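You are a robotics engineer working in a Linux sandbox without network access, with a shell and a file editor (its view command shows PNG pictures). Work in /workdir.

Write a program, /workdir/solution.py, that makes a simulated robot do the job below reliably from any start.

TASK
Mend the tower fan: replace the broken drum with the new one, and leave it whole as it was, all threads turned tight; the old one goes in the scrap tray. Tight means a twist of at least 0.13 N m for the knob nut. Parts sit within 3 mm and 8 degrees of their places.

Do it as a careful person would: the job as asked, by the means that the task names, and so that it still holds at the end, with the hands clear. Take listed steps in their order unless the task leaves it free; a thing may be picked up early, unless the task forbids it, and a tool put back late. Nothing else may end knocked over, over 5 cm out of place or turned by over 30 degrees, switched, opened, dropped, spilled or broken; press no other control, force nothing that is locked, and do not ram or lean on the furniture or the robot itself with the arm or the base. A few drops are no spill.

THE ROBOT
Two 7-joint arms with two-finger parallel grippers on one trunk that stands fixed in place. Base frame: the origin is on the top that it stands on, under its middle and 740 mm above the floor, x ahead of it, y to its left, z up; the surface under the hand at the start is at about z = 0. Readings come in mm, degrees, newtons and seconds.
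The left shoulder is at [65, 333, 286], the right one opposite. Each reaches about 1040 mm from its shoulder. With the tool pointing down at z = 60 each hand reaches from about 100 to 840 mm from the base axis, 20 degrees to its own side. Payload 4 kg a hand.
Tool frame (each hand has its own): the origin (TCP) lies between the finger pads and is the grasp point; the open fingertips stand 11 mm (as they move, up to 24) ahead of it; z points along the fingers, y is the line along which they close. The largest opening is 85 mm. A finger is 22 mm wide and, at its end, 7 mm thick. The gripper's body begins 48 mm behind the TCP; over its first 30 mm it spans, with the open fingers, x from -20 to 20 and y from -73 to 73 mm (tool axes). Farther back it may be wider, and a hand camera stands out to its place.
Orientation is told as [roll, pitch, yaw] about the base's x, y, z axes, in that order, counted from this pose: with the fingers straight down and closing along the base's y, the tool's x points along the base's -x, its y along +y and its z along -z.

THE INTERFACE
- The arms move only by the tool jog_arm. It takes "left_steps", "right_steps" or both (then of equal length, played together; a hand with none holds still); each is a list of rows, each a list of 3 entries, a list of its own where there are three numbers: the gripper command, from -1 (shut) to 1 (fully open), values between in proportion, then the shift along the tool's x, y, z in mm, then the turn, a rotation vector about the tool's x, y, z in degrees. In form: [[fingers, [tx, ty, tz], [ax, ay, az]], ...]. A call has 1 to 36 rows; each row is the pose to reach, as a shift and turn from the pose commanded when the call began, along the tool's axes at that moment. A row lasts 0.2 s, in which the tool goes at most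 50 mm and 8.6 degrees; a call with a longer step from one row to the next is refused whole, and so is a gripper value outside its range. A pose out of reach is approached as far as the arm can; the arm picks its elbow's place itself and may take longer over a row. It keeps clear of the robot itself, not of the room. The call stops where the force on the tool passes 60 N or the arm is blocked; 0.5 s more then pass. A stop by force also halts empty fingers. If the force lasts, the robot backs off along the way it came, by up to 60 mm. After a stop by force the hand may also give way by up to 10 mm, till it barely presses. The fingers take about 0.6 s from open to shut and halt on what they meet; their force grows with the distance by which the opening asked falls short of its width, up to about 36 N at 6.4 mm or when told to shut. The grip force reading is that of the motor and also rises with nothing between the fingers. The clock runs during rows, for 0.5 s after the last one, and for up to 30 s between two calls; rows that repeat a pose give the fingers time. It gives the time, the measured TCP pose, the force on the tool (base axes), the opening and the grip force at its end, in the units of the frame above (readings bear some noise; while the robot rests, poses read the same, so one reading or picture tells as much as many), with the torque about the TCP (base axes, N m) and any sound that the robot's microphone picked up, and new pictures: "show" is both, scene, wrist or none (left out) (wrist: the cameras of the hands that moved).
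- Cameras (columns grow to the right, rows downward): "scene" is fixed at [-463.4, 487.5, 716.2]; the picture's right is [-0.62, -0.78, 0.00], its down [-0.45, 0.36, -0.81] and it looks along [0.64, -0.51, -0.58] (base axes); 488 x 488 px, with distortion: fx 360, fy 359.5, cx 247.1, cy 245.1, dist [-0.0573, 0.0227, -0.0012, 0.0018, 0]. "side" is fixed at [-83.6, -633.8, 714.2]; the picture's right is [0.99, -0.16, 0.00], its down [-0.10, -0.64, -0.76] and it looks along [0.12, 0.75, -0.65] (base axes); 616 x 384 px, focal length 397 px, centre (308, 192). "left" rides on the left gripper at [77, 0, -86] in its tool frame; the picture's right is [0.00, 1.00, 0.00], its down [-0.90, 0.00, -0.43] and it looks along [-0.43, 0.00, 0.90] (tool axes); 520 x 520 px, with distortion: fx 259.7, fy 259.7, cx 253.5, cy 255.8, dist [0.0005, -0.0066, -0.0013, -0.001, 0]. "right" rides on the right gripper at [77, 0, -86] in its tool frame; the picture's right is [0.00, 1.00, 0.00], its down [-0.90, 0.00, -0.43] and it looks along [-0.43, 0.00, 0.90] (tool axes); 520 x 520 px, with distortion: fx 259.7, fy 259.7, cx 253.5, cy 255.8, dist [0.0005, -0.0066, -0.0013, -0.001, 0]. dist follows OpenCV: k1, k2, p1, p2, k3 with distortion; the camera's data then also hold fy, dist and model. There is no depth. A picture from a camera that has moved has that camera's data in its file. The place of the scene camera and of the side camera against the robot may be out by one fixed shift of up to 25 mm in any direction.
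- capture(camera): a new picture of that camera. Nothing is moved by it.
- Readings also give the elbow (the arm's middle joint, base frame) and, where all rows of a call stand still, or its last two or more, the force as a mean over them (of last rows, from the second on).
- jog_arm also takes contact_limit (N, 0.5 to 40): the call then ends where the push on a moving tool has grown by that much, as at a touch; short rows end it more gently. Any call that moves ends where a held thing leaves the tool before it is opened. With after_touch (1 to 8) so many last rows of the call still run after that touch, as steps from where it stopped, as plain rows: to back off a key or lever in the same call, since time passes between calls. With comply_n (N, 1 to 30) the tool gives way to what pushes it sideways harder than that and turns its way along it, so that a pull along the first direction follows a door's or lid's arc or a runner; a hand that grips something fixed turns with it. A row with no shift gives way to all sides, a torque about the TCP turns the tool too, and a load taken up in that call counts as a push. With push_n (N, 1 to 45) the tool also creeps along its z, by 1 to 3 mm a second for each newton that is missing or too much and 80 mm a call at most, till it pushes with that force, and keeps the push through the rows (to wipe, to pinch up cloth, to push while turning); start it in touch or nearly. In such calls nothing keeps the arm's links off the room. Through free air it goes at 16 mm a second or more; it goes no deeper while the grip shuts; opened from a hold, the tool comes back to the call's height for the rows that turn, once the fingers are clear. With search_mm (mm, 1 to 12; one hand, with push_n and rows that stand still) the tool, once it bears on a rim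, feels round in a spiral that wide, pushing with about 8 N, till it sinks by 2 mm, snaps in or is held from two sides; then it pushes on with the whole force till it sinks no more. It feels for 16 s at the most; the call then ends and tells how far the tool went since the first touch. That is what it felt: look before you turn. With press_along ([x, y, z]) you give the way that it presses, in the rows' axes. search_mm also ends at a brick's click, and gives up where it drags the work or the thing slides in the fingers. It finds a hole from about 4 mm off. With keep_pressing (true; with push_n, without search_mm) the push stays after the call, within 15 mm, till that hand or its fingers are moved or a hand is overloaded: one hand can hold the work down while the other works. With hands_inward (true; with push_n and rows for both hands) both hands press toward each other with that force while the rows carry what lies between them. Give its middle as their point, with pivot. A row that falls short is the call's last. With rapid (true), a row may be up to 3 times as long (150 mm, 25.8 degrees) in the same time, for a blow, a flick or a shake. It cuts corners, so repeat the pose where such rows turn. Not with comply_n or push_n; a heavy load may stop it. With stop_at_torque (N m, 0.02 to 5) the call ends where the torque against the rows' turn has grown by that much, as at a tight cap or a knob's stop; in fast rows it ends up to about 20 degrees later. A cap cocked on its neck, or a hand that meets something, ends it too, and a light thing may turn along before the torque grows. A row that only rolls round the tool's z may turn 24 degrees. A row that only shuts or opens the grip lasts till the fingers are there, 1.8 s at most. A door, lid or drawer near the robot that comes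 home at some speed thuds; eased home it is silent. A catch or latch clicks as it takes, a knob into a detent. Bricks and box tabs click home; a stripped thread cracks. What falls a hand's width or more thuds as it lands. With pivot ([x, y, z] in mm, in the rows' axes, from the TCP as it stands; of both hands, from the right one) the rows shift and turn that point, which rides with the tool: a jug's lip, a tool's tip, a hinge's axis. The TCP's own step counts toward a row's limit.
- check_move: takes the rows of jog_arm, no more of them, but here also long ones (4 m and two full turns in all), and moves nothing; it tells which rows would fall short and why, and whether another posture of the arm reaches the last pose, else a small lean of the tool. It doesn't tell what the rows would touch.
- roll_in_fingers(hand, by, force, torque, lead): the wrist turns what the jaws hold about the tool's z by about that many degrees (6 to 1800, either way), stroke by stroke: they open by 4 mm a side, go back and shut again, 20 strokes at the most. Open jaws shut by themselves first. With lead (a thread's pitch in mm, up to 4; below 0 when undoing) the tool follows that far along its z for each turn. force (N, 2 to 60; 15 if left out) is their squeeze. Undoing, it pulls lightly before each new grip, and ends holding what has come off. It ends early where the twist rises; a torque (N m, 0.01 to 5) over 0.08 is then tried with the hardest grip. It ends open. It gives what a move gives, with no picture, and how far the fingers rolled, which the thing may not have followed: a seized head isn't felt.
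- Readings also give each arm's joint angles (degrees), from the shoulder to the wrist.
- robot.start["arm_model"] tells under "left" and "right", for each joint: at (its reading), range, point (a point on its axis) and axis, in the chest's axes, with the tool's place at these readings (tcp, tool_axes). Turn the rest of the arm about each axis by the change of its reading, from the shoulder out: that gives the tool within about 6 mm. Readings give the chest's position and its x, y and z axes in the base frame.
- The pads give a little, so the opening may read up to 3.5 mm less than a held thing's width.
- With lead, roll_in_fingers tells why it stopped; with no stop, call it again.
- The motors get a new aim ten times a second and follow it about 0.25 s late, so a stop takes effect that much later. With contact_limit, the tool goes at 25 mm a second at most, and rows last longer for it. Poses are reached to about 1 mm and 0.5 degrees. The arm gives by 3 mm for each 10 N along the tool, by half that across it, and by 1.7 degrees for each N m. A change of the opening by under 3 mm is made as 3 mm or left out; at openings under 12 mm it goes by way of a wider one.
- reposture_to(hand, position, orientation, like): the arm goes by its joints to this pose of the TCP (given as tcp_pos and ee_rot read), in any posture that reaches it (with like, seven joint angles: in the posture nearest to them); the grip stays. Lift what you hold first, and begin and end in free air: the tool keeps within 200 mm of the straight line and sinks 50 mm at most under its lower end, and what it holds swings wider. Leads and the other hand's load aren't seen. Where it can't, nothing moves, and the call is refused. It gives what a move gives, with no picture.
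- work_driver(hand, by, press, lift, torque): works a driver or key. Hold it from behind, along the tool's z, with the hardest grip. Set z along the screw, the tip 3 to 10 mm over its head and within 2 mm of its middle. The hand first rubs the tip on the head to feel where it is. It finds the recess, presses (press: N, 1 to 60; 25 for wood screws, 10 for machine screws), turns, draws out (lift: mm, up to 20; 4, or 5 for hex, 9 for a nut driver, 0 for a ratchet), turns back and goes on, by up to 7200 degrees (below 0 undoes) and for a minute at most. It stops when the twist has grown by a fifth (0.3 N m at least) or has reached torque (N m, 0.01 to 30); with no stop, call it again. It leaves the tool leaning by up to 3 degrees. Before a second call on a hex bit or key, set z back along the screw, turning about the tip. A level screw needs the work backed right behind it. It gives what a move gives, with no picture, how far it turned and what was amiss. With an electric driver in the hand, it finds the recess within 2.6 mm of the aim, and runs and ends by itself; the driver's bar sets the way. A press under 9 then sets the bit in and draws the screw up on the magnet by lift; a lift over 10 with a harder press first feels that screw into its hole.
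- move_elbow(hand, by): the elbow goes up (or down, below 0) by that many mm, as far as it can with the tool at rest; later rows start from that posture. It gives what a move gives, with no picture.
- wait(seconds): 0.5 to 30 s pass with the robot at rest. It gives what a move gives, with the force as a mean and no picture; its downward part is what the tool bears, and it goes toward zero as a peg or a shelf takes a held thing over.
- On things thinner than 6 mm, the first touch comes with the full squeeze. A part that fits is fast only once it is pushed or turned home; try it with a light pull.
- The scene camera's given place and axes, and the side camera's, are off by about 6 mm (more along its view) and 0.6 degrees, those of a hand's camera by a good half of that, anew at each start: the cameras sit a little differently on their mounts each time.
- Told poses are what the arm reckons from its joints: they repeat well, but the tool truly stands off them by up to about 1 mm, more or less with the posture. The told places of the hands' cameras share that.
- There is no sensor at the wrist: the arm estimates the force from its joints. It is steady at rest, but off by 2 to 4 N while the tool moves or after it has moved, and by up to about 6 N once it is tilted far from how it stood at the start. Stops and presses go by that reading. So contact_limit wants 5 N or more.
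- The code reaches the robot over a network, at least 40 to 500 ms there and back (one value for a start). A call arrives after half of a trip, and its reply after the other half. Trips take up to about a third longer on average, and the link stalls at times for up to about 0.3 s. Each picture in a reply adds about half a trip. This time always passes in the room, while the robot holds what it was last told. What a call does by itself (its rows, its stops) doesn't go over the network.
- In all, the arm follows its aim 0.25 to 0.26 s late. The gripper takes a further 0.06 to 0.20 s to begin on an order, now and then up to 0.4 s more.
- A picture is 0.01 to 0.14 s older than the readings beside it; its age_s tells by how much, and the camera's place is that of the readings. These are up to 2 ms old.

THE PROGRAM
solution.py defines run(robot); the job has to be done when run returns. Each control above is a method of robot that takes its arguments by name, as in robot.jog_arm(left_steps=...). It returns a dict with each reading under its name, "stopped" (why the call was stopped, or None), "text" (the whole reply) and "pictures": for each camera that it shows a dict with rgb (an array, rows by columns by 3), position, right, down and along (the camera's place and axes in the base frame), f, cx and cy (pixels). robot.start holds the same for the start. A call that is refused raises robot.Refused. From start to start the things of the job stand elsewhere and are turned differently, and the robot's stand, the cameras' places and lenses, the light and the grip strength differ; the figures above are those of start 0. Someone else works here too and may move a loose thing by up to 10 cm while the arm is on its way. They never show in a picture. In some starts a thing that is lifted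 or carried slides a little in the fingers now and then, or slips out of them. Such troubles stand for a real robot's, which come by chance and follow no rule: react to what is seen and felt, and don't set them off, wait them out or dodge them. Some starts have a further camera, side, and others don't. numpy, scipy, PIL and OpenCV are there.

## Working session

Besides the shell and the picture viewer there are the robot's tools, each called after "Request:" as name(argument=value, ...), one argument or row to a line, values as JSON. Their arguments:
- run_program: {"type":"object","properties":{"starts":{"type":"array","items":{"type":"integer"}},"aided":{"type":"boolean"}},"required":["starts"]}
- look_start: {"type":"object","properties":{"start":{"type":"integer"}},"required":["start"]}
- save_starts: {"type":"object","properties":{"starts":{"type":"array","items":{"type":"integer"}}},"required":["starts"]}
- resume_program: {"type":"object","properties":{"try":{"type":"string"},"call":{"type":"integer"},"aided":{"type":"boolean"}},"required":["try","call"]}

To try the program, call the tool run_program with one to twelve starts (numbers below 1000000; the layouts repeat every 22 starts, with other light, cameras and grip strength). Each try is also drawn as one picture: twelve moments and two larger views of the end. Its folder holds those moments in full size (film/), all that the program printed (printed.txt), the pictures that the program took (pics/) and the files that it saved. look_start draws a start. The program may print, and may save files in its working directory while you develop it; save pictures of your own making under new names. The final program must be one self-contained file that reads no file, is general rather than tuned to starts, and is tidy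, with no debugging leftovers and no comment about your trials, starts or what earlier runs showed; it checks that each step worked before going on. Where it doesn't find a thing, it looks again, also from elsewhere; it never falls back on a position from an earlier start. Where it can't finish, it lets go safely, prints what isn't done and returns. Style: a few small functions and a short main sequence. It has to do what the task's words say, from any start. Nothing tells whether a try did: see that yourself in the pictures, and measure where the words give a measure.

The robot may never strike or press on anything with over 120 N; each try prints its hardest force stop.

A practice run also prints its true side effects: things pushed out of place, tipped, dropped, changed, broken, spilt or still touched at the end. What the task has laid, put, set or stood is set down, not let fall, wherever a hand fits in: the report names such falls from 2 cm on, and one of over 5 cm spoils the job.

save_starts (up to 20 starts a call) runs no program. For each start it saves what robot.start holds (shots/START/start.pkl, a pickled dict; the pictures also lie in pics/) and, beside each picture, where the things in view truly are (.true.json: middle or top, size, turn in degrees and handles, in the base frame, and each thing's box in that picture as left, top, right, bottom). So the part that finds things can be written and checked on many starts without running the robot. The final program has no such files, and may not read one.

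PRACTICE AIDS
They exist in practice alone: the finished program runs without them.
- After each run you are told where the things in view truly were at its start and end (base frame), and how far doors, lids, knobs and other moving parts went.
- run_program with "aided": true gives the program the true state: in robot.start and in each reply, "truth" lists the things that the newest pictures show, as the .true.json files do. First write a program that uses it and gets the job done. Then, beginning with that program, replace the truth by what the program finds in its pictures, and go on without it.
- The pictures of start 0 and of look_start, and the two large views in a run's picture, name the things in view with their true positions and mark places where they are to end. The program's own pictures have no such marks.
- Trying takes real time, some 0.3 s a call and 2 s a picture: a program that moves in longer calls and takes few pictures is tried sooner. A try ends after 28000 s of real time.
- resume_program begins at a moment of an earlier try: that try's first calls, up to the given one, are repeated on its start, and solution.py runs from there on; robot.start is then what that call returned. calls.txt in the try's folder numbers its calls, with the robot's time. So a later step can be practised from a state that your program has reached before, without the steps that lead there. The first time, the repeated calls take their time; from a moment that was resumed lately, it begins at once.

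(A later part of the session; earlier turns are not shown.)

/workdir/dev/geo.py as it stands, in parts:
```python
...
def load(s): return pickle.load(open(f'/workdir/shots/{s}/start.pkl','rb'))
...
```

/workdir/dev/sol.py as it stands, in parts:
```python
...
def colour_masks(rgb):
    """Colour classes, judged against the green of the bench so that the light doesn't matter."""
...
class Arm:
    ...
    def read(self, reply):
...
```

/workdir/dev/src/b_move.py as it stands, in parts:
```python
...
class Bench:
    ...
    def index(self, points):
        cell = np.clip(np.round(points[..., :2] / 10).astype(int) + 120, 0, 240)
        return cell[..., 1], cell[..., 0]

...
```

```bash
cd /workdir; ls runs/017_start1/pics | tail -14 | tr '\n' ' '; ls runs/017_start7/pics | tail -14| tr '\n' ' '; echo; echo == 6; dev/lg 017 6 16; echo == 8; dev/lg 017 8 34; echo == 11;  dev/lg 017 11 12; cat runs/017_start11/calls.txt | tail -4 | cut -c1-200
```

```text
173_right.json 173_right.png 180_left.json 180_left.png 181_scene.json 181_scene.png 182_side.json 182_side.png 183_left.json 183_left.png 184_right.json 184_right.png 187_left.json 187_left.png 232_left.json 232_left.png 238_right.json 238_right.png 239_scene.json 239_scene.png 240_side.json 240_side.png 241_left.json 241_left.png 242_right.json 242_right.png 245_right.json 245_right.png 
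== 6
 347.3 #188 = plan top plate cost 0.4 left [0,0,25] y10.0 t0.0
 347.3 #188 > approach left top plate 
 347.3 #188 = route left 7 rows to [-83,509,95,123,0] maxcost 0.1
 350.4 #190 jog_ l 7 ([-51.9,132.9,95.1],[0,-0,-24]) -> [125,-175.7,94.8] [-0.1,-0.2,-139.5] F [0.3,1,-1.3] Tz 0.1 w 82.8 
 350.4 #191 fit [('top plate','[124.2,-175,0] y30.0 t0.0',0.83)]
 350.4 #191 = sight top plate True [124.2,-175,0] y30.0 t0.0 TRUE [125,-175] z0.0 y120.0 t0
 351.6 #192 jog_ l 1 ([-0.3,-0.4,24.9],[-0,0,0]) -> [124.4,-174.3,70.2] [0,0.2,-140.2] F [-0.6,1.2,-2.2] Tz 0.1 w 82.4 
 354.1 #193 jog_ l 9 {'contact_limit': 8} ([-0.2,0.1,41.1],[0,-0,-0]) -> [124.2,-175.2,28.8] [0,0.1,-140.2] F [-0.5,0.2,-0.3] Tz -0.01 w 82.4 
 354.9 #194 jog_ l 1 ([0,-0,4],[0,-0,-0]) -> [124.1,-175.2,26.3] [0,0.1,-140.2] F [0.6,-0.6,-0.5] Tz -0.03 w 82.8 
 355.8 #195 jog_ l 1 ([0.1,-0,0.7],[0,-0,-0]) -> [124.7,-175.2,25.7] [-0.2,0.1,-140.2] F [2,0.9,1.4] Tz -0.02 w 83.2 
 356.7 #196 jog_ l 1 ([-0.1,-0.1,0.2],[-0,-0,-0]) -> [125.2,-175,25.7] [-0.1,-0.4,-139.9] F [0.1,-0.6,0.1] Tz -0.11 w 83.2 
 358.3 #197 jog_ l 1 ([0,0,0],[0,0,0]) -> [124.3,-175,24.4] [-0.1,-0.2,-139.6] F [0.6,0.3,-2.9] Tz 0.05 w 0.0 
 359.8 #198 jog_ l 1 ([0,0,0],[0,0,0]) -> [124.3,-175.1,24.6] [0,-0.2,-139.6] F [0.7,0.2,-2.9] Tz 0.05 w 82.8 
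 361.0 #199 jog_ l 3 ([-0.2,-0.1,-69.7],[-0,-0,-0]) -> [123.8,-174.5,93.9] [0,-0.3,-139.6] F [-0.9,-2.5,-3.2] Tz 0.18 w 82.8 
 361.0 #199 ! TROUBLE in bring the fingers missed the top plate
 361.0 #199 END real 857
== 8
 388.0 #216 > lift_out right sleeve
 389.5 #217 jog_ r 4 ([-0.2,0.1,-50.2],[-0,0,-0]) -> [375.5,-99.3,148.6] [0,0,110] F [-0.3,1.4,-1.9] Tz 0.03 w 57.6 
 389.5 #218 fit [('sleeve','[374.8,-100,148.6] y-70.0 t0.0',0.69)]
 389.5 #218 fit [('sleeve','[374.8,-99.8,148.5] y-70.0 t0.2',0.73)]
 389.5 #218 = measure_in_hand sleeve [375.1,-100.2,50.4] y-119.0 t0.1 inhand [0.7,0.6,98.2] y49.0 t0.1 TRUE [375,-99] z50.0 y-30.0 t0
 389.5 #218 > hold_over right on_fan
 389.5 #218 = route right 16 rows to [95,509,264,-153,0] maxcost 2.7
 395.1 #220 jog_ r 16 ([-382.7,244,-115.6],[0,0,-12]) -> [15.3,178.4,263.3] [0,0.2,122.1] F [0.2,1.1,-2.9] Tz 0.09 w 57.6 
 395.1 #221 fit [('sleeve','[15.6,174.9,263.3] y-57.9 t0.2',0.34)]
 395.1 #221 fit [('sleeve','[15.3,178.5,259.6] y-57.9 t0.3',0.67)]
 395.1 #221 = measure_in_hand sleeve [14.8,178,161.4] y-108.9 t0.3 inhand [-0.3,0.6,101.9] y51.0 t0.5 TRUE [15,178] z162.0 y-19.0 t0
 395.1 #221 fit [('fan','[15.4,176,0] y-106.6 t0.0',0.75)]
 395.1 #221 = sight fan True [15.4,176,0] y-106.6 t0.0 TRUE [16,176] z0.0 y-17.0 t0
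 395.1 #221 > fit_on right 
 396.6 #222 jog_ r 1 ([1,0.2,7.7],[-0,0,-2]) -> [16.2,177.5,255.3] [0,0.7,124.5] F [-0.1,0.3,-1.2] Tz 0.1 w 57.6 
 397.5 #223 jog_ r 1 ([0,0.3,3.3],[-0,-0,0]) -> [16,177.5,251.7] [0,0.7,124.4] F [0.1,0.7,-0.9] Tz 0.14 w 57.6 
 398.5 #224 jog_ r 1 ([0.1,0.2,-0.3],[-0,-0,-0]) -> [16.1,177.5,252] [-0.1,0.6,124.4] F [0.1,0.7,-1] Tz 0.14 w 57.6 
 399.4 #225 jog_ r 1 ([0.1,0.2,-0.1],[-0,-0,-0]) -> [16.3,176.5,252.3] [0.4,0.2,124.4] F [0.6,0,-2.7] Tz 0.08 w 57.6 
 405.6 #226 jog_ r 27 {'contact_limit': 7} ([-0.5,-0.6,131.5],[-0,-0,-0]) -> [16.5,176.3,130.2] [0.4,0.2,124.4] F [-0.3,0.6,-0.5] Tz 0.03 w 57.6 STOP stopped in row 27 (right hand): the force on the tool change
 407.1 #227 jog_ r 8 {'push_n': 6,'stop_at_torque': 0.25} ([0,0,0],[0,0,-14]) -> [16.8,176.6,130.2] [0.3,0.3,127.7] F [-0.5,0.7,-0.3] Tz 0.01 w 57.6 STOP stopped in row 4 (right hand): the torque grew by the am
 408.7 #228 jog_ r 15 {'push_n': 6,'stop_at_torque': 0.25} ([0,0,0],[0,0,28]) -> [15.7,176.4,130.3] [0.2,0.1,122.3] F [0.6,0.4,-0.5] Tz 0.03 w 57.6 STOP stopped in row 5 (right hand): the torque grew by the amo
 410.3 #229 jog_ r 8 {'push_n': 6,'stop_at_torque': 0.25} ([0,0,0],[0,0,-14]) -> [16.7,177,130.1] [0,-0.1,126.9] F [-0.2,0.3,-0.8] Tz -0.03 w 57.6 STOP stopped in row 4 (right hand): the torque grew by the amou
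 411.5 #230 jog_ r 2 {'contact_limit': 7} ([0,0,9.2],[-0,-0,-0]) -> [16.8,176.9,130.1] [0,-0.1,126.9] F [-1.1,-0.3,-1.2] Tz -0.01 w 57.6 STOP stopped in row 2 (right hand): the force on the tool changed by as m
 412.7 #231 jog_ r 8 {'push_n': 6,'stop_at_torque': 0.25} ([0,0,0],[0,0,-14]) -> [17,176.7,130.1] [0.1,-0.1,127.7] F [0,0.3,-1] Tz -0.1 w 57.6 STOP stopped in row 3 (right hand): the torque grew by the amount a
 414.1 #232 jog_ r 15 {'push_n': 6,'stop_at_torque': 0.25} ([0,0,0],[0,0,28]) -> [16.7,177,130.1] [0.1,-0.2,124] F [0.6,-0.2,-1.2] Tz 0.03 w 57.6 STOP stopped in row 4 (right hand): the torque grew by the amoun
 415.5 #233 jog_ r 8 {'push_n': 6,'stop_at_torque': 0.25} ([0,0,0],[0,0,-14]) -> [16.8,176.9,130.1] [0.1,-0.2,126.8] F [0.9,-0.3,-1] Tz -0.02 w 57.6 STOP stopped in row 3 (right hand): the torque grew by the am
 416.7 #234 jog_ r 2 {'contact_limit': 7} ([0,-0,9.2],[0,0,0]) -> [16.9,176.9,130] [0,-0.2,126.8] F [0.6,0.2,-0.4] Tz 0.01 w 57.6 STOP stopped in row 2 (right hand): the force on the tool changed by as much as 
 418.0 #235 jog_ r 8 {'push_n': 6,'stop_at_torque': 0.25} ([0,0,0],[0,0,-14]) -> [17.2,176.4,130] [0,-0.2,128.2] F [0.2,-0.1,-0.7] Tz 0.07 w 57.6 STOP stopped in row 3 (right hand): the torque grew by the amoun
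 419.6 #236 jog_ r 15 {'push_n': 6,'stop_at_torque': 0.25} ([0,0,0],[0,0,28]) -> [16.4,176.9,130.1] [0.1,-0.3,122.7] F [-0.1,0.5,-1.1] Tz 0.09 w 57.6 STOP stopped in row 5 (right hand): the torque grew by the a
 421.2 #237 jog_ r 8 {'push_n': 6,'stop_at_torque': 0.25} ([0,0,0],[0,0,-14]) -> [17,177.1,130.2] [0,-0.3,127] F [-1.1,-0.2,-1.4] Tz 0.05 w 57.6 STOP stopped in row 4 (right hand): the torque grew by the amount
 423.0 #238 jog_ r 5 ([-1.4,1.1,-137.7],[-0,1,3]) -> [15.8,177,267.9] [0.2,0.3,124.4] F [-0.2,0.1,-2.7] Tz 0.05 w 57.6 
 423.0 #238 ! TROUBLE in fit_on the sleeve doesn't go home
 423.0 #238 ! TROUBLE in bring the sleeve doesn't go home
 423.0 #238 END real 948
== 11
 197.4 #76 > lift_out left knob nut
 198.8 #77 jog_ l 3 ([-0,0,-32.9],[-0,-0,0]) -> [87,-90.2,199] [0.1,0.1,-112.3] F [-1.6,-1.3,-1.4] Tz 0.05 w 32.0 
 198.8 #78 fit [('knob nut','[86.8,-91.2,199] y67.7 t0.1',0.76)]
 198.8 #78 fit [('knob nut','[96.3,-67.3,200.7] y67.5 t56.7',0.25)]
 198.8 #78 = measure_in_hand knob nut [86.6,-90.8,171.3] y-120.5 t0.2 inhand [-0.7,-0.2,27.7] y-171.8 t0.1 TRUE [87,-91] z172.0 y-67.0 t0
 198.8 #78 > hold_over left on_bench
 198.8 #78 = route left 43 rows to [-99,536,78,-153,-0] maxcost 0.1
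 207.1 #80 jog_ l 22 ([-45.9,-34.7,-47.5],[-12,2,163]) -> [37.2,-119.4,246.7] [0,8.2,84.3] F [-1,-0.4,-1.2] Tz 0.19 w 32.0 
 211.2 #81 jog_ l 21 ([59.5,54.2,179.7],[-11,-2,156]) -> [-12.5,-182.8,112] [-0.1,2.6,-45.8] F [-1.1,-1.3,-0.4] Tz 0.06 w 1.6 STOP stopped in row 18 (left hand): the held thing left the tool
 211.2 #81 ! TROUBLE in hold_over the left hand was held up: stopped in row 18 (left hand): the held thing left the tool
 211.2 #81 ! TROUBLE in unscrew the left hand was held up: stopped in row 18 (left hand): the held thing left the tool
 211.2 #81 END real 518
78 198.9 s capture
79 202.0 s check_move
80 207.1 s jog_arm
81 211.2 s jog_arm
```

```bash
cd /workdir; cat > dev/vm.py <<'E'
# vm.py colour files... : picture beside its colour mask
import sys,json; exec(open('/workdir/dev/sol.py').read())
def loadpic(f):
    p=json.load(open(f[:-4]+'.json')); p=p.get('camera',p); p['rgb']=cv2.imread(f)[...,::-1].copy(); return p
if __name__=='__main__':
    ims=[]
    for f in sys.argv[2:]:
        rgb=cv2.imread(f)[...,::-1]; m=colour_masks(cv2.GaussianBlur(np.float32(rgb),(0,0),.85))
        pal={'green':(0,90,0),'white':(255,255,255),'dark':(70,70,70),'teal':(0,200,200),'blue':(0,0,255),'red':(255,0,0),'brown':(200,130,0)}
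        o=np.zeros_like(rgb)
        for k in pal: o[m[k]>0]=pal[k]
        ims.append(np.vstack([rgb,o]))
    cv2.imwrite('/workdir/pics/m.png',cv2.resize(np.hstack(ims)[...,::-1],None,fx=float(sys.argv[1]),fy=float(sys.argv[1]),interpolation=cv2.INTER_AREA))
E
python3 dev/vm.py 0.8 runs/017_start1/pics/180_left.png runs/017_start7/pics/238_right.png runs/017_start7/pics/232_left.png; head -c 600 runs/017_start1/pics/180_left.json
```

```text
{"position": [198.4, 35.4, 240.6], "right": [0.172, -0.9851, -0.0014], "down": [-0.8871, -0.1556, 0.4345], "along": [-0.4283, -0.0735, -0.9007], "f": 259.7, "cx": 253.5, "cy": 255.8, "fy": 259.7, "dist": [0.0005, -0.0066, -0.0013, -0.001, 0], "model": "radial", "age_s": 0.025}
```

View /workdir/pics/m.png

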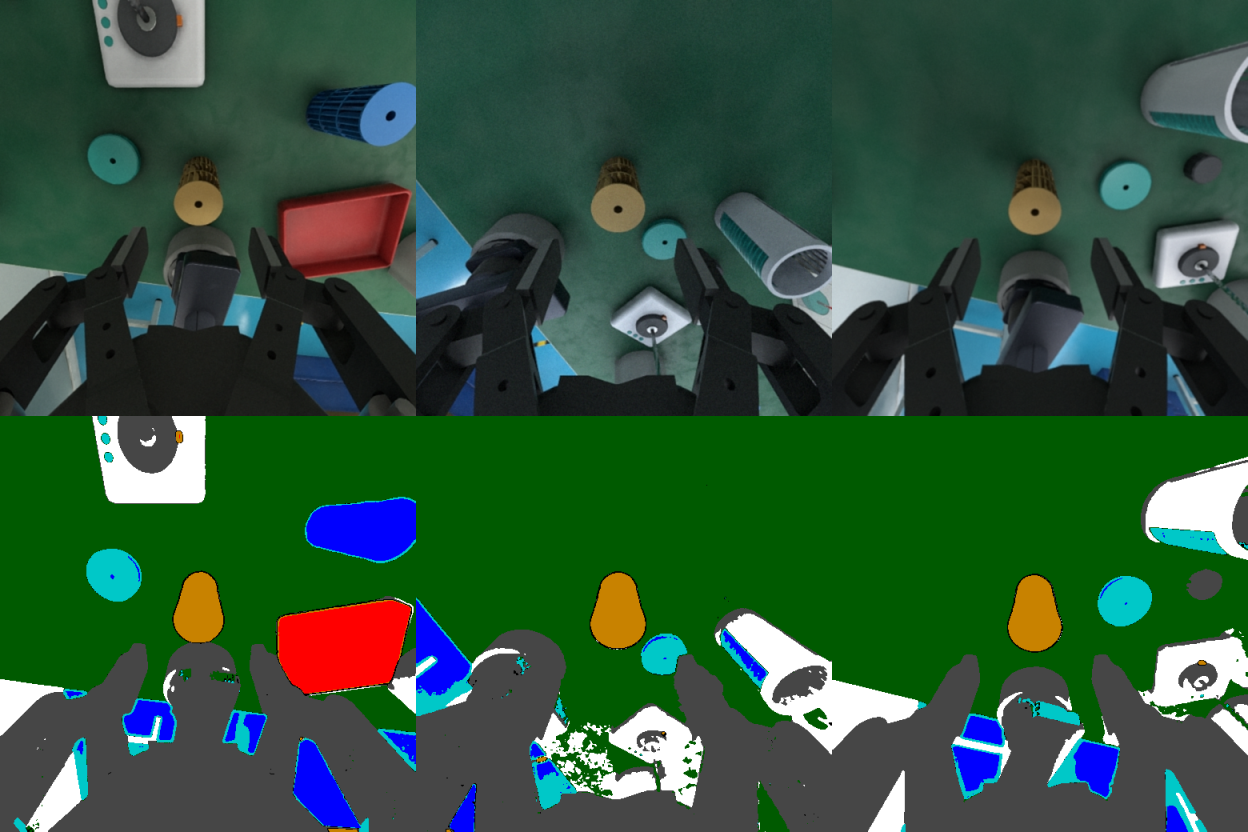

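```bash
cd /workdir; cat > dev/tl.py <<'E'
import sys,re
for d in sys.argv[1:]:
    L=open(f'/workdir/runs/{d}/log.txt').read().split('\n'); i=[k for k,l in enumerate(L) if '> tighten' in l]
    if not i: continue
    print('==',d); out=[]
    for l in L[i[0]:]:
        if 'stop_at_torque' in l:
            m=re.search(r"jog_ . (\d+) .*\], \[[^,]*, [^,]*, ([^\]]*)\]\) -> \[.*?, .*?, (.*?)\] \[.*?, .*?, (.*?)\] F \[.*?, .*?, (.*?)\] Tz (\S+)",l); r=re.search(r'row (\d+)',l)
            out.append('%s/%s z%s y%s F%s T%s%s'%(m[2].split('.')[0],m[1],m[3],m[4],m[5],m[6],' S'+r[1] if r else ''))
    print(' | '.join(out[:14]+['...']+out[-14:] if len(out)>30 else out), len(out))
E
python3 dev/tl.py 017_start{0,3,17,19,21}; n=$(grep -n "> bring knob" runs/017_start0/log.txt | sed 's/.*#\([0-9]*\).*/\1/'); dev/lg 017 0 $((n+9)) $((n+24))
```

```text
== 017_start0
81/7 z171.7 y100.0 F8.6 T0.09 | 310/24 z170.4 y100.3 F7.4 T0.1 | 310/24 z169.7 y99.9 F10.6 T0.06 | 310/24 z169.0 y99.9 F10.9 T0.11 | 310/24 z167.4 y100.1 F8.0 T0.05 | 310/24 z167.3 y100.5 F8.5 T0.04 | 200/34 z166.5 y-150.1 F7.7 T0.07 | 110/19 z166.1 y100.1 F8.4 T-0.03 | 200/34 z165.5 y-150.0 F10.5 T0.14 | 110/19 z164.2 y167.0 F-1.1 T0.02 S8 | 67/12 z163.9 y162.7 F0.8 T-0.2 S3 11
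== 017_start3
47/4 z171.4 y-46.8 F9.1 T0.02 | 310/24 z170.2 y-46.6 F9.8 T0.02 | 310/24 z169.6 y-46.9 F7.6 T0.06 | 310/24 z168.2 y-47.1 F8.0 T0.12 | 310/24 z166.9 y-46.9 F8.4 T-0.06 | 310/24 z166.2 y-46.8 F9.2 T0.04 | 200/34 z165.9 y63.0 F7.3 T0.05 | 110/19 z165.3 y-46.9 F8.4 T0.0 | 200/34 z164.6 y63.1 F9.8 T-0.05 | 110/19 z164.5 y-1.5 F0.4 T-0.01 S12 | 45/8 z164.5 y-6.3 F0.1 T-0.13 S3 11
== 017_start17
43/4 z171.7 y92.5 F9.2 T0.13 | 310/24 z171.0 y92.4 F7.8 T0.09 | 310/24 z169.7 y92.6 F10.0 T0.13 | 310/24 z169.6 y92.8 F8.3 T0.24 | 310/24 z168.4 y92.6 F11.4 T0.16 | 310/24 z167.0 y92.7 F8.1 T0.07 | 200/34 z167.1 y-157.7 F7.7 T0.07 | 110/19 z166.7 y92.2 F8.3 T0.07 | 200/34 z166.1 y-157.7 F9.0 T0.12 | 110/19 z164.7 y116.9 F1.0 T-0.13 S17 | 200/34 z163.6 y19.0 F0.5 T-0.04 S5 | 200/34 z163.5 y16.9 F0.5 T0.03 S2 12
== 017_start19
310/24 z170.4 y109.5 F10.6 T-0.08 | 310/24 z170.7 y-80.6 F-0.7 T-0.02 S12 | 170/14 z170.2 y109.1 F9.0 T-0.07 | 310/24 z168.9 y109.0 F8.2 T0.03 | 310/24 z168.3 y109.0 F9.7 T-0.2 | 310/24 z166.6 y109.1 F7.6 T0.07 | 200/34 z166.3 y-140.6 F7.1 T0.01 | 110/19 z165.7 y108.7 F8.1 T0.04 | 200/34 z165.0 y-141.3 F8.5 T-0.04 | 110/19 z164.3 y109.5 F10.0 T0.11 | 200/34 z164.3 y45.1 F0.2 T-0.22 S3 11
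== 017_start21
14/2 z171.5 y156.3 F8.2 T-0.02 | 40/4 z171.9 y156.5 F8.4 T0.05 | 40/4 z171.8 y156.5 F8.1 T0.0 | 40/4 z171.5 y156.5 F9.1 T-0.1 | 40/4 z170.7 y156.5 F9.1 T-0.02 | 40/4 z171.4 y156.4 F8.4 T-0.07 | 40/4 z171.3 y156.5 F9.0 T0.0 | 40/4 z171.3 y156.6 F11.4 T0.07 | 40/4 z170.9 y156.7 F9.3 T0.1 | 40/4 z169.9 y156.7 F7.9 T-0.04 | 40/4 z170.6 y156.5 F9.6 T-0.08 | 40/4 z170.3 y156.3 F7.3 T0.11 | 40/4 z169.9 y156.4 F8.7 T0.02 | 40/4 z170.8 y156.4 F8.6 T-0.07 | 40/4 z170.2 y156.7 F8.4 T0.0 | 40/4 z170.5 y156.4 F8.1 T-0.03 | 40/4 z170.3 y156.4 F8.5 T0.01 | 40/4 z169.8 y156.5 F8.1 T-0.08 | 40/4 z169.9 y156.2 F9.1 T0.03 | 40/4 z169.0 y156.1 F9.7 T-0.03 | 40/4 z169.1 y156.1 F9.9 T-0.05 | 40/4 z169.0 y156.5 F7.5 T0.02 | 40/4 z169.4 y-176.7 F2.3 T0.0 S3 23
 436.4 #244 jog_ r 4 ([-0.3,-0.4,-49.9],[0,0,0]) -> [275.9,0.3,77.9] [-0.1,0.2,179.6] F [0.1,-0.1,-1.1] Tz 0.04 w 31.6 
 436.4 #245 fit [('knob nut','[274,0.7,77.9] y-0.4 t0.2',0.76)]
 436.4 #245 fit [('knob nut','[273.6,0.7,76] y-0.4 t2.5',0.78)]
 436.4 #245 = measure_in_hand knob nut [274.4,0.2,50.6] y170.0 t0.0 inhand [-1.6,0.1,27.3] y-170.4 t0.2 TRUE [274,1] z51.0 y-142.0 t0
 436.4 #245 > hold_over right on_fan
 436.4 #245 = route right 7 rows to [75,409,193,-75,0] maxcost 2.0
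 440.1 #247 jog_ r 7 ([-113.7,-64.6,-116.1],[-0,-0,-1]) -> [162.2,65.6,193.3] [-0.3,0.3,-178.9] F [0.1,1,-1.3] Tz 0.07 w 31.6 
 440.1 #248 fit [('knob nut','[162.2,65.1,193.3] y1.1 t0.4',0.64)]
 440.1 #248 fit [('knob nut','[160.9,65.1,191.2] y1.1 t0.3',0.79)]
 440.1 #248 = measure_in_hand knob nut [160.8,65.1,166] y171.5 t0.2 inhand [-1.6,0.6,27.3] y-170.4 t0.2 TRUE [160,65] z166.0 y-141.0 t0
 440.1 #248 fit [('fan','[161,65.4,0] y-148.7 t0.0',0.72)]
 440.1 #248 = sight fan True [161,65.4,0] y-148.7 t0.0 TRUE [160,66] z0.0 y-60.0 t0
 440.1 #248 > fit_on right 
 441.5 #249 jog_ r 1 ([0.1,-0.3,12],[0,-0,0]) -> [162.6,65.6,181.8] [-0.2,0.3,-179] F [-0.4,-0.2,-1.4] Tz 0.08 w 31.6 
 442.5 #250 jog_ r 1 ([-0,-0.1,3.6],[-0,-0,0]) -> [162.7,65.3,177.4] [-0.2,0.3,-179] F [0.4,0.3,-1.3] Tz 0.11 w 31.6 
 443.4 #251 jog_ r 1 ([-0.1,-0.2,-0.1],[-0,-0,0]) -> [162.8,65.6,177.8] [-0.2,0.3,-179] F [0.4,0.4,-1.1] Tz 0.1 w 31.6 
 444.3 #252 jog_ r 1 ([-0.1,-0.1,-0],[-0,-0,0]) -> [162.7,65.7,177.8] [-0.1,0.1,-179.3] F [0.4,0.2,-0.8] Tz 0.06 w 31.6 
 445.9 #253 jog_ r 4 {'contact_limit': 7} ([0.1,0.2,15.5],[-0,-0,0]) -> [162.2,66.7,171.4] [-0.1,0.1,-179.2] F [-0.5,1,-0.8] Tz 0.14 w 31.6 STOP stopped in row 4 (right hand): the force on the tool changed by a
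 445.9 #253 > tighten
 448.8 #254 jog_ r 7 {'push_n': 9,'stop_at_torque': 0.3} ([0,0,0],[0,0,81]) -> [161.7,64.9,171.7] [0.1,0,100] F [-1.6,-4.9,8.6] Tz 0.09 w 31.6 
 449.7 #255 jog_ r 1 ([-0,0,-5.9],[0,0,0]) -> [162.1,65.1,171.9] [0.1,0,100] F [-0.1,-1,-2.7] Tz 0.08 w 31.6 
 450.9 #256 jog_ r 1 ([0,0,0],[0,0,0]) -> [162.9,65.9,173.1] [0.1,0,100] F [-0.1,0.3,-0.5] Tz 0.04 w 45.6 
 456.4 #257 jog_ r 24 ([0,0,0],[0,0,-310]) -> [162.5,65.6,173] [0.3,0,49.9] F [0.2,1.1,-1.2] Tz 0.09 w 45.6 
 457.4 #258 jog_ r 1 ([1.1,1.1,1.6],[0,-0,-0]) -> [161.2,65.5,171.7] [0.2,0,49.6] F [1.1,1.1,-2.2] Tz 0.06 w 45.6 
 459.2 #259 jog_ r 1 ([0,0,0],[0,0,0]) -> [160.8,65.5,172.2] [0.1,0,50.1] F [-0.6,2,-0.8] Tz 0.1 w 32.1 
```

```bash
cd /workdir; ls runs | tr '\n' ' '; grep -l "torque" runs/0{0,1}*/printed.txt; for r in 011 012 013; do echo == $r; head -c 2600 runs/${r}_start*/printed.txt; done
```

```text
003_start1 004_start1 005_start1 006_start1 007_start1 008_start1 009_start1 010_start1 011_start1 012_start1 013_start1 014_start0 014_start1 014_start3 014_start7 015_start0 015_start1 016_start0 016_start1 016_start13 016_start3 017_start0 017_start1 017_start11 017_start13 017_start17 017_start19 017_start2 017_start21 017_start3 017_start6 017_start7 017_start8 runs/003_start1/printed.txt
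runs/010_start1/printed.txt
runs/011_start1/printed.txt
runs/012_start1/printed.txt
== 011
rel t 383.9 [254.1, 90.5, 174.5] [0.0, 0.4, 23.5] F [0.9, -1.8, -1.3] T [0.23, 0.21, 0.1] w 31.5 25.4 q [-101.8, -30.2, -155.5, 94.0, -14.3, 59.2, 154.1] STOP stopped in row 5 (right hand): the force on the tool changed by as muc
   TRUTH 1 [('ob nut', [243.0, 85.0, 155.0], -34.0, 8), ('n foot', [256.0, 89.0, 74.0], -158.0, 0)]
rel t 392.9 [257.1, 87.6, 163.0] [0.1, 0.4, 83.4] F [2.9, -5.2, 9.5] T [-0.2, 0.14, 0.13] w 31.2 26.3 q [-77.1, -49.1, -105.8, 94.2, -48.4, 75.5, -116.8] 
   TRUTH 2 [('ob nut', [256.0, 74.0, 142.0], 12.0, 62), ('n foot', [252.0, 88.0, 76.0], -163.0, 3), (' plate', [163.0, 107.0, 29.0], -101.0, 90)]
rel t 394.0 [256.4, 88.3, 163.3] [0.1, 0.3, 83.5] F [2.2, -3.4, 4.7] T [-0.13, 0.1, 0.07] w 31.2 26.0 q [-77.0, -49.1, -105.8, 94.1, -48.5, 75.6, -116.9] 
grip t 396.3 [255.8, 87.8, 163.3] [0.1, 0.4, 83.5] F [0.1, -0.3, 0.0] T [-0.02, 0.14, 0.03] w 46.5 0.1 q [-76.9, -49.0, -105.7, 94.3, -48.4, 75.6, -116.8] 
rel t 401.8 [253.9, 89.8, 161.1] [-0.1, 0.6, 23.7] F [1.5, 0.9, -0.1] T [-0.03, 0.34, 0.01] w 46.5 0.0 q [-115.8, -29.6, -176.5, 95.6, -2.4, 55.4, 143.9] 
go t 402.7 [255.8, 73.2, 144.7] [-0.2, -0.2, 19.6] F [-0.2, 0.2, 0.5] T [-0.11, 0.05, 0.17] w 46.5 0.0 q [-112.3, -29.4, -170.4, 100.0, -5.8, 51.1, 143.9] 
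grip t 403.9 [256.2, 73.4, 145.5] [-0.2, -0.3, 20.3] F [-0.4, -0.9, 2.6] T [-0.09, -0.06, 0.27] w 34.8 25.9 q [-112.3, -29.3, -170.5, 99.9, -5.5, 51.2, 144.4] 
rel t 407.8 [254.9, 74.0, 144.6] [0.0, 0.1, -48.4] F [-0.3, -0.3, 0.6] T [-0.04, 0.27, 0.14] w 30.8 26.0 q [-98.0, -32.1, -148.9, 99.4, -19.9, 54.0, 88.7] STOP stopped in row 6 (right hand): the torque grew by the amount asked; th
   TRUTH 3 [('ob nut', [257.0, 72.0, 146.0], 39.0, 99), ('n foot', [250.0, 94.0, 74.0], -179.0, 0), (' plate', [163.0, 107.0, 29.0], -101.0, 90)]
rel t 408.9 [254.5, 73.5, 147.6] [0.0, 0.1, -48.3] F [0.6, -0.6, -0.6] T [0.05, 0.34, 0.15] w 30.8 25.9 q [-97.8, -31.8, -148.7, 99.3, -19.7, 54.5, 88.6] 
grip t 410.1 [254.1, 73.5, 147.4] [-0.1, 0.1, -48.3] F [-1.4, -0.9, -1.0] T [0.03, 0.31, 0.08] w 46.8 0.1 q [-97.9, -31.8, -148.8, 99.3, -19.8, 54.5, 88.6] 
rel t 412.6 [254.4, 74.8, 147.4] [-0.4, -0.2, 54.5] F [1.9, 1.6, -1.4] T [-0.25, 0.35, 0.03] w 47.2 0.1 q [-114.4, -28.9, -174.0, 99.9, -3.2, 51.2, 176.1] 
      ['right hand out of reach, approached as far as the arm can: row 9 (row 9: joint 3, 7 at its end (1 is at the shoulder); short by 1.0 mm and 10.0 degrees)']
go t 414.3 [255.7, 72.6, 152.8] [0.1, 0.2, 19.9] F [-0.7, 0.7, -0.4] T [0.23, 0.32, 0.11] w 47.5 1.1 q [-104.5, -29.7, -158.5, 99.1, -13.3, 53.8, 151.2] 
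grip t 419.9 [256.7, 72.3== 012
go t 2.5 [380.4, 419.7, 400.0] [0.0, 0.0, 0.0] F [-0.1, -0.6, 0.2] T [-0.02, 0.07, -0.06] w 85.2 0.1 q [-77.4, 29.7, -101.1, 85.4, 29.5, 99.6, 160.1] 
go t 6.1 [254.2, 89.6, 249.9] [0.0, -0.2, -120.0] F [2.1, 1.1, 0.4] T [-0.2, 0.32, 0.15] w 47.2 0.0 q [65.8, 23.7, 1.2, 87.1, -0.5, 69.4, -4.5] 
go t 7.4 [254.2, 88.9, 165.1] [0.0, 0.0, -119.8] F [2.1, -0.1, -1.5] T [-0.06, 0.4, -0.09] w 47.2 0.1 q [65.3, 28.9, 0.5, 95.9, -0.2, 55.1, -4.6] 
go t 8.3 [254.2, 88.7, 165.4] [0.0, 0.1, -120.3] F [2.6, -0.2, -1.9] T [0.03, 0.51, -0.02] w 47.2 0.1 q [65.4, 28.8, 0.6, 96.0, -0.3, 55.0, -5.0] 
grip t 9.9 [253.4, 89.4, 165.2] [0.1, 0.1, -120.3] F [2.0, -0.3, -2.1] T [0.14, 0.48, 0.01] w 31.5 25.7 q [65.5, 28.9, 0.6, 96.0, -0.3, 55.1, -5.1] 
push 10.7 yaw -120.2 z 165.2 Fz 7.4 Tz 0.03 31.5  []
undo 11.8 yaw -116.4 z 165.1 Fz 7.0 Tz -0.09 31.5  []
undo 12.8 yaw -112.7 z 165.1 Fz 9.5 Tz -0.07 31.5  []
undo 13.9 yaw -108.4 z 165.0 Fz 9.2 Tz 0.03 31.5  []
undo 15.0 yaw -104.5 z 165.0 Fz 9.5 Tz 0.0 31.5  []
undo 16.1 yaw -100.4 z 165.0 Fz 9.4 Tz -0.03 31.5  []
undo 17.2 yaw -96.5 z 165.0 Fz 8.5 Tz -0.14 31.5  []
   TRUTH 1 [('ob nut', [254.0, 90.0, 147.0], -152.0, 0), ('n foot', [254.0, 90.0, 74.0], -174.0, 0)]
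undo 20.1 yaw 3.6 z 165.1 Fz 9.1 Tz 0.03 31.2  []
free 21.3 yaw -0.1 z 165.1 Fz 9.5 Tz 0.08 31.2  []
free 22.4 yaw -4.2 z 165.1 Fz 9.5 Tz 0.09 31.2  []
free 23.4 yaw -8.1 z 165.1 Fz 8.7 Tz 0.05 31.2  []
fast 28.5 yaw -127.6 z 164.8 Fz 1.0 Tz -0.18 31.2 stopped in row 13 (right hand): the torque grew by the amoun []
   TRUTH 2 [('ob nut', [254.0, 89.0, 147.0], 177.0, 0), ('n foot', [254.0, 89.0, 74.0], -173.0, 0), (' plate', [254.0, 89.0, 131.0], -173.0, 0)]
undo 30.6 yaw -67.1 z 164.7 Fz 2.2 Tz 0.07 31.2  []
slow 34.4 yaw -106.6 z 164.7 Fz -1.5 Tz -0.08 31.2 stopped in row 11 (right hand): the torque grew by the amoun []
   TRUTH 3 [('ob nut', [254.0, 90.0, 147.0], -163.0, 0), ('n foot', [254.0, 90.0, 74.0], -165.0, 0)]
undo 36.1 yaw -66.4 z 164.7 Fz 1.6 Tz -0.01 31.2  []
slow 39.2 yaw -95.8 z 164.7 Fz 0.3 Tz 0.07 31.2 stopped in row 8 (right hand): the torque grew by the amount []
   TRUTH 4 [('ob nut', [254.0, 90.0, 147.0], -152.0, 0), ('n foot', [254.0, 90.0, 74.0], -165.0, 0)]
slow 42.2 yaw -125.5 z 164.5 Fz 1.6 Tz -0.07 31.2 stopped in row 9 (right hand): the torque grew by the amount []
   TRUTH 5 [('ob nut', [254.0, 90.0, 147.0], 178.0, 0), ('n foot', [254.0, 90.0, 74.0], -165.0, 0)]
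undo 44.0 yaw -85.5 z 164.3 Fz 0.6 Tz 0.05 31.5  []
on 45.4 yaw -95.1 z 164.2 Fz -0.1 Tz 0.18 31.5  []
on 46.5 yaw -99.0 z 164.3 Fz 0.4 Tz 0.21 31.5  []
on 47.6 yaw -102.9 z 164== 013
push 10.7 yaw -120.2 z 165.1 F [-0.1, -2.8, 9.3] T [0.04, 0.54, 0.02] 31.5  []
undo 12.4 yaw -80.5 z 165.1 F [-1.3, -1.2, 11.9] T [-0.22, 0.39, -0.01] 31.5  []
on 13.5 yaw -85.1 z 165.0 F [-1.5, -1.2, 10.3] T [-0.08, 0.37, 0.15] 31.5  []
on 14.6 yaw -89.9 z 164.9 F [-1.9, -1.8, 11.2] T [-0.14, 0.23, -0.06] 31.5  []
on 15.8 yaw -94.9 z 164.9 F [-1.4, -1.3, 10.4] T [-0.18, 0.49, -0.02] 31.5  []
on 16.9 yaw -100.0 z 164.8 F [-0.6, -0.6, 10.7] T [-0.27, 0.67, -0.13] 31.5  []
on 18.0 yaw -104.9 z 164.7 F [-1.9, -1.3, 11.4] T [-0.26, 0.47, 0.0] 31.5  []
on 19.1 yaw -110.0 z 164.7 F [-1.7, -0.5, 10.0] T [-0.37, 0.4, 0.08] 31.5  []
on 20.2 yaw -114.9 z 164.7 F [-1.3, -0.3, 10.6] T [-0.23, 0.17, 0.16] 31.5  []
on 21.3 yaw -119.9 z 164.7 F [-1.6, 0.0, 10.2] T [-0.26, 0.17, 0.22] 31.5  []
on 22.6 yaw -125.1 z 164.6 F [-0.1, 0.2, 11.3] T [-0.26, 0.17, 0.28] 31.5  []
   TRUTH 1 [('ob nut', [254.0, 90.0, 147.0], -180.0, 0), ('n foot', [254.0, 90.0, 74.0], -174.0, 0)]
on 23.9 yaw -129.7 z 164.6 F [-0.8, -1.3, 9.4] T [-0.04, 0.36, 0.23] 31.5  []
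on 25.0 yaw -134.6 z 164.6 F [1.3, -0.9, 9.7] T [-0.06, 0.21, 0.16] 31.5  []
on 26.1 yaw -139.7 z 164.5 F [1.8, -0.6, 10.4] T [0.01, 0.4, 0.37] 31.5  []
   TRUTH 2 [('ob nut', [254.0, 90.0, 147.0], 167.0, 0), ('n foot', [254.0, 90.0, 74.0], -174.0, 0)]
on 27.4 yaw -144.6 z 164.3 F [-0.1, -1.9, 9.8] T [0.21, 0.11, 0.51] 31.5  []
on 28.5 yaw -149.5 z 163.5 F [1.4, -1.6, 10.0] T [0.08, 0.34, 0.31] 32.0  []
on 29.6 yaw -154.8 z 163.2 F [1.1, -0.9, 7.1] T [0.18, 0.23, 0.33] 32.0  []
   TRUTH 3 [('ob nut', [254.0, 90.0, 147.0], 163.0, 0), ('n foot', [254.0, 90.0, 74.0], -175.0, 0)]
on 30.9 yaw -159.8 z 162.8 F [0.9, 1.0, 8.7] T [-0.14, 0.34, 0.07] 31.5  []
on 32.0 yaw -164.5 z 162.4 F [2.0, 0.0, 5.4] T [0.1, 0.46, 0.43] 31.5  []
on 33.0 yaw -169.3 z 162.3 F [1.3, 0.8, 5.7] T [-0.14, 0.1, 0.36] 31.5  []
   TRUTH 4 [('ob nut', [254.0, 90.0, 147.0], 161.0, 0), ('n foot', [254.0, 90.0, 74.0], -175.0, 0)]
on 34.4 yaw -174.5 z 162.0 F [0.8, 2.3, 4.6] T [-0.22, 0.24, 0.31] 32.0  []
on 35.5 yaw -179.8 z 161.8 F [1.9, 1.2, 5.1] T [-0.16, 0.3, 0.43] 32.0  []
on 36.7 yaw 175.6 z 161.9 F [2.1, 0.4, 5.7] T [-0.16, 0.31, 0.39] 32.0  []
   TRUTH 5 [('ob nut', [254.0, 90.0, 147.0], 157.0, 0), ('n foot', [254.0, 90.0, 74.0], -175.0, 0)]
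on 38.0 yaw 170.2 z 161.9 F [2.7, -0.4, 4.9] T [-0.16, 0.34, 0.33] 31.5  []
on 39.1 yaw 165.5 z 161.8 F [1.5, -1.4, 6.1] T [-0.02, 0.26, 0.64] 31.2  []
on 40.2 yaw 160.7 z 161.6 F [0.8, -1.9, 4.6] T [0.04, 0.21, 0.54] 31.5  []
   TRUTH 6 [('ob nut', [254.0, 89.0, 147.0], 151.0, 0), ('n foot', [254.0, 89.0, 74.0], -176.
```

```bash
cd /workdir; cat > dev/ih.py <<'E'
import sys,re,ast,numpy as np,collections
D=collections.defaultdict(list); S=collections.defaultdict(list)
for f in sys.argv[1:]:
    L=open(f).read().split('\n')
    for i,l in enumerate(L):
        if '= measure_in_hand' in l:
            a,b=[ast.literal_eval(x[x.index('['):])[0] for x in L[i-2:i]]
            P=lambda s:np.array(ast.literal_eval(s[:s.index(']')+1]))
            ih=P(l[l.index('inhand')+7:]); D[a[0]].append((P(b[1])[2]-P(a[1])[2],a[2],b[2],float(b[1].split('t')[-1]),ih[0],ih[1],f[9:-8]+l.split()[1]))
        if '= sight' in l and 'True' in l and 'TRUE' in l:
            n=l[l.index('sight')+6:l.index(' True')]; p=ast.literal_eval(l[l.index('['):l.index(']')+1]); t=ast.literal_eval(l[l.index('TRUE')+5:][:l[l.index('TRUE')+5:].index(']')+1])
            S[n].append((ast.literal_eval(L[i-1][L[i-1].index('['):])[0][2],np.hypot(p[0]-t[0],p[1]-t[1])))
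for n,v in D.items():
    A=np.array([x[:6] for x in v]); print(n,len(v),'pct 0/10/50/90/100')
    for k,nm in enumerate('dz firm free tilt x y'.split()): print('   ',nm,np.percentile(A[:,k],[0,10,50,90,100]).round(2))
    print('    big',[(x[6],round(x[0],1),x[1],x[2]) for x in v if x[2]>x[1]+.15 or x[1]<.4])
for n,v in S.items(): print('sight',n,len(v),np.percentile(np.array(v),[0,10,50,90,100],axis=0).T.round(2).tolist())
E
python3 dev/ih.py runs/017_*/log.txt
```

```text
knob nut 33 pct 0/10/50/90/100
    dz [-8.2  -2.08  0.1  14.32 16.4 ]
    firm [0.35 0.49 0.65 0.82 0.87]
    free [0.25 0.36 0.68 0.84 0.88]
    tilt [ 0.1   1.16  3.5  32.96 56.7 ]
    x [-1.7  -1.5  -0.6   1.24  2.1 ]
    y [-1.2 -0.6 -0.2  0.5  0.7]
    big [('start1#81', np.float64(-1.9), 0.64, 0.83), ('start19#214', np.float64(-2.2), 0.51, 0.82), ('start2#85', np.float64(-8.2), 0.35, 0.5), ('start7#135', np.float64(-2.0), 0.56, 0.84)]
top plate 32 pct 0/10/50/90/100
    dz [-5.3  -4.29 -0.55  0.88  3.2 ]
    firm [0.27 0.47 0.63 0.81 0.86]
    free [0.43 0.54 0.79 0.83 0.91]
    tilt [0.1  0.21 1.95 4.87 8.9 ]
    x [-5.3  -4.09 -0.05  0.87  1.6 ]
    y [-0.9  -0.59  0.    0.6   1.2 ]
    big [('start13#102', np.float64(-1.5), 0.3, 0.52), ('start17#101', np.float64(-3.0), 0.55, 0.81), ('start17#235', np.float64(-2.9), 0.57, 0.82), ('start19#101', np.float64(-3.0), 0.57, 0.79), ('start21#398', np.float64(1.6), 0.5, 0.91), ('start21#518', np.float64(-0.2), 0.51, 0.73), ('start21#521', np.float64(1.5), 0.27, 0.82), ('start3#217', np.float64(-2.9), 0.54, 0.82), ('start6#101', np.float64(0.7), 0.62, 0.82), ('start7#156', np.float64(-3.3), 0.34, 0.79), ('start8#150', np.float64(-5.0), 0.62, 0.78)]
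sleeve 36 pct 0/10/50/90/100
    dz [-5.8  -2.5   0.1   0.65  1.5 ]
    firm [0.33 0.5  0.68 0.86 0.91]
    free [0.47 0.62 0.72 0.86 0.89]
    tilt [0.1 0.1 0.3 0.7 1.2]
    x [-0.8  -0.65  0.25  1.    2.9 ]
    y [-0.8  -0.55  0.1   0.6   1.2 ]
    big [('start2#116', np.float64(-0.6), 0.64, 0.82), ('start21#420', np.float64(1.5), 0.54, 0.81), ('start21#498', np.float64(1.5), 0.56, 0.82), ('start3#196', np.float64(-5.8), 0.44, 0.87), ('start7#170', np.float64(-1.3), 0.33, 0.72), ('start8#221', np.float64(-3.7), 0.34, 0.67)]
broken drum 30 pct 0/10/50/90/100
    dz [-5.9  -2.2  -1.1   0.53  0.9 ]
    firm [0.18 0.42 0.62 0.74 0.88]
    free [0.39 0.54 0.74 0.87 0.88]
    tilt [ 0.1   0.19  0.4  24.56 33.1 ]
    x [-3.8  -1.92 -0.35 33.61 35.3 ]
    y [-0.8  -0.6   0.2   0.93  3.9 ]
    big [('start0#153', np.float64(-1.2), 0.33, 0.58), ('start1#136', np.float64(-2.1), 0.53, 0.86), ('start17#152', np.float64(-1.4), 0.55, 0.77), ('start19#132', np.float64(-1.6), 0.59, 0.82), ('start2#133', np.float64(-1.8), 0.64, 0.88), ('start21#456', np.float64(-4.6), 0.18, 0.63), ('start3#158', np.float64(-1.1), 0.47, 0.81), ('start6#138', np.float64(-1.1), 0.66, 0.87), ('start7#187', np.float64(-2.2), 0.38, 0.72), ('start8#181', np.float64(-2.2), 0.47, 0.87)]
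new drum 18 pct 0/10/50/90/100
    dz [-2.6  -2.26 -0.6   0.5   0.6 ]
    firm [0.39 0.44 0.64 0.74 0.75]
    free [0.55 0.62 0.72 0.83 0.85]
    tilt [ 0.    0.1   0.4  24.72 25.8 ]
    x [-2.2  -1.54 -0.2  34.26 35.3 ]
    y [-0.5 -0.3  0.   1.   1.4]
    big [('start0#170', np.float64(-2.4), 0.52, 0.68), ('start0#188', np.float64(-2.6), 0.43, 0.79), ('start17#175', np.float64(-0.6), 0.65, 0.82), ('start19#149', np.float64(-1.5), 0.54, 0.82), ('start3#178', np.float64(-1.7), 0.39, 0.71), ('start8#198', np.float64(-1.9), 0.51, 0.7)]
sight scrap tray 19 [[0.48, 0.52, 0.68, 0.84, 1.0], [0.7, 0.77, 3.89, 7.89, 8.87]]
sight new drum 23 [[0.7, 0.78, 0.92, 0.99, 1.0], [0.36, 0.59, 1.9, 4.6, 7.21]]
sight fan 147 [[0.46, 0.66, 0.72, 0.82, 1.0], [0.1, 0.51, 1.12, 5.17, 7.21]]
sight knob nut 16 [[0.49, 0.52, 0.66, 0.9, 0.93], [0.2, 0.25, 1.17, 1.56, 1.6]]
sight top plate 17 [[0.53, 0.62, 0.71, 0.8, 0.86], [0.22, 0.51, 0.85, 1.23, 1.66]]
sight sleeve 18 [[0.82, 0.86, 0.87, 0.99, 0.99], [0.1, 0.13, 0.84, 1.18, 1.41]]
sight broken drum 21 [[0.48, 0.67, 0.9, 0.95, 0.97], [0.14, 0.32, 0.82, 4.5, 6.28]]
```

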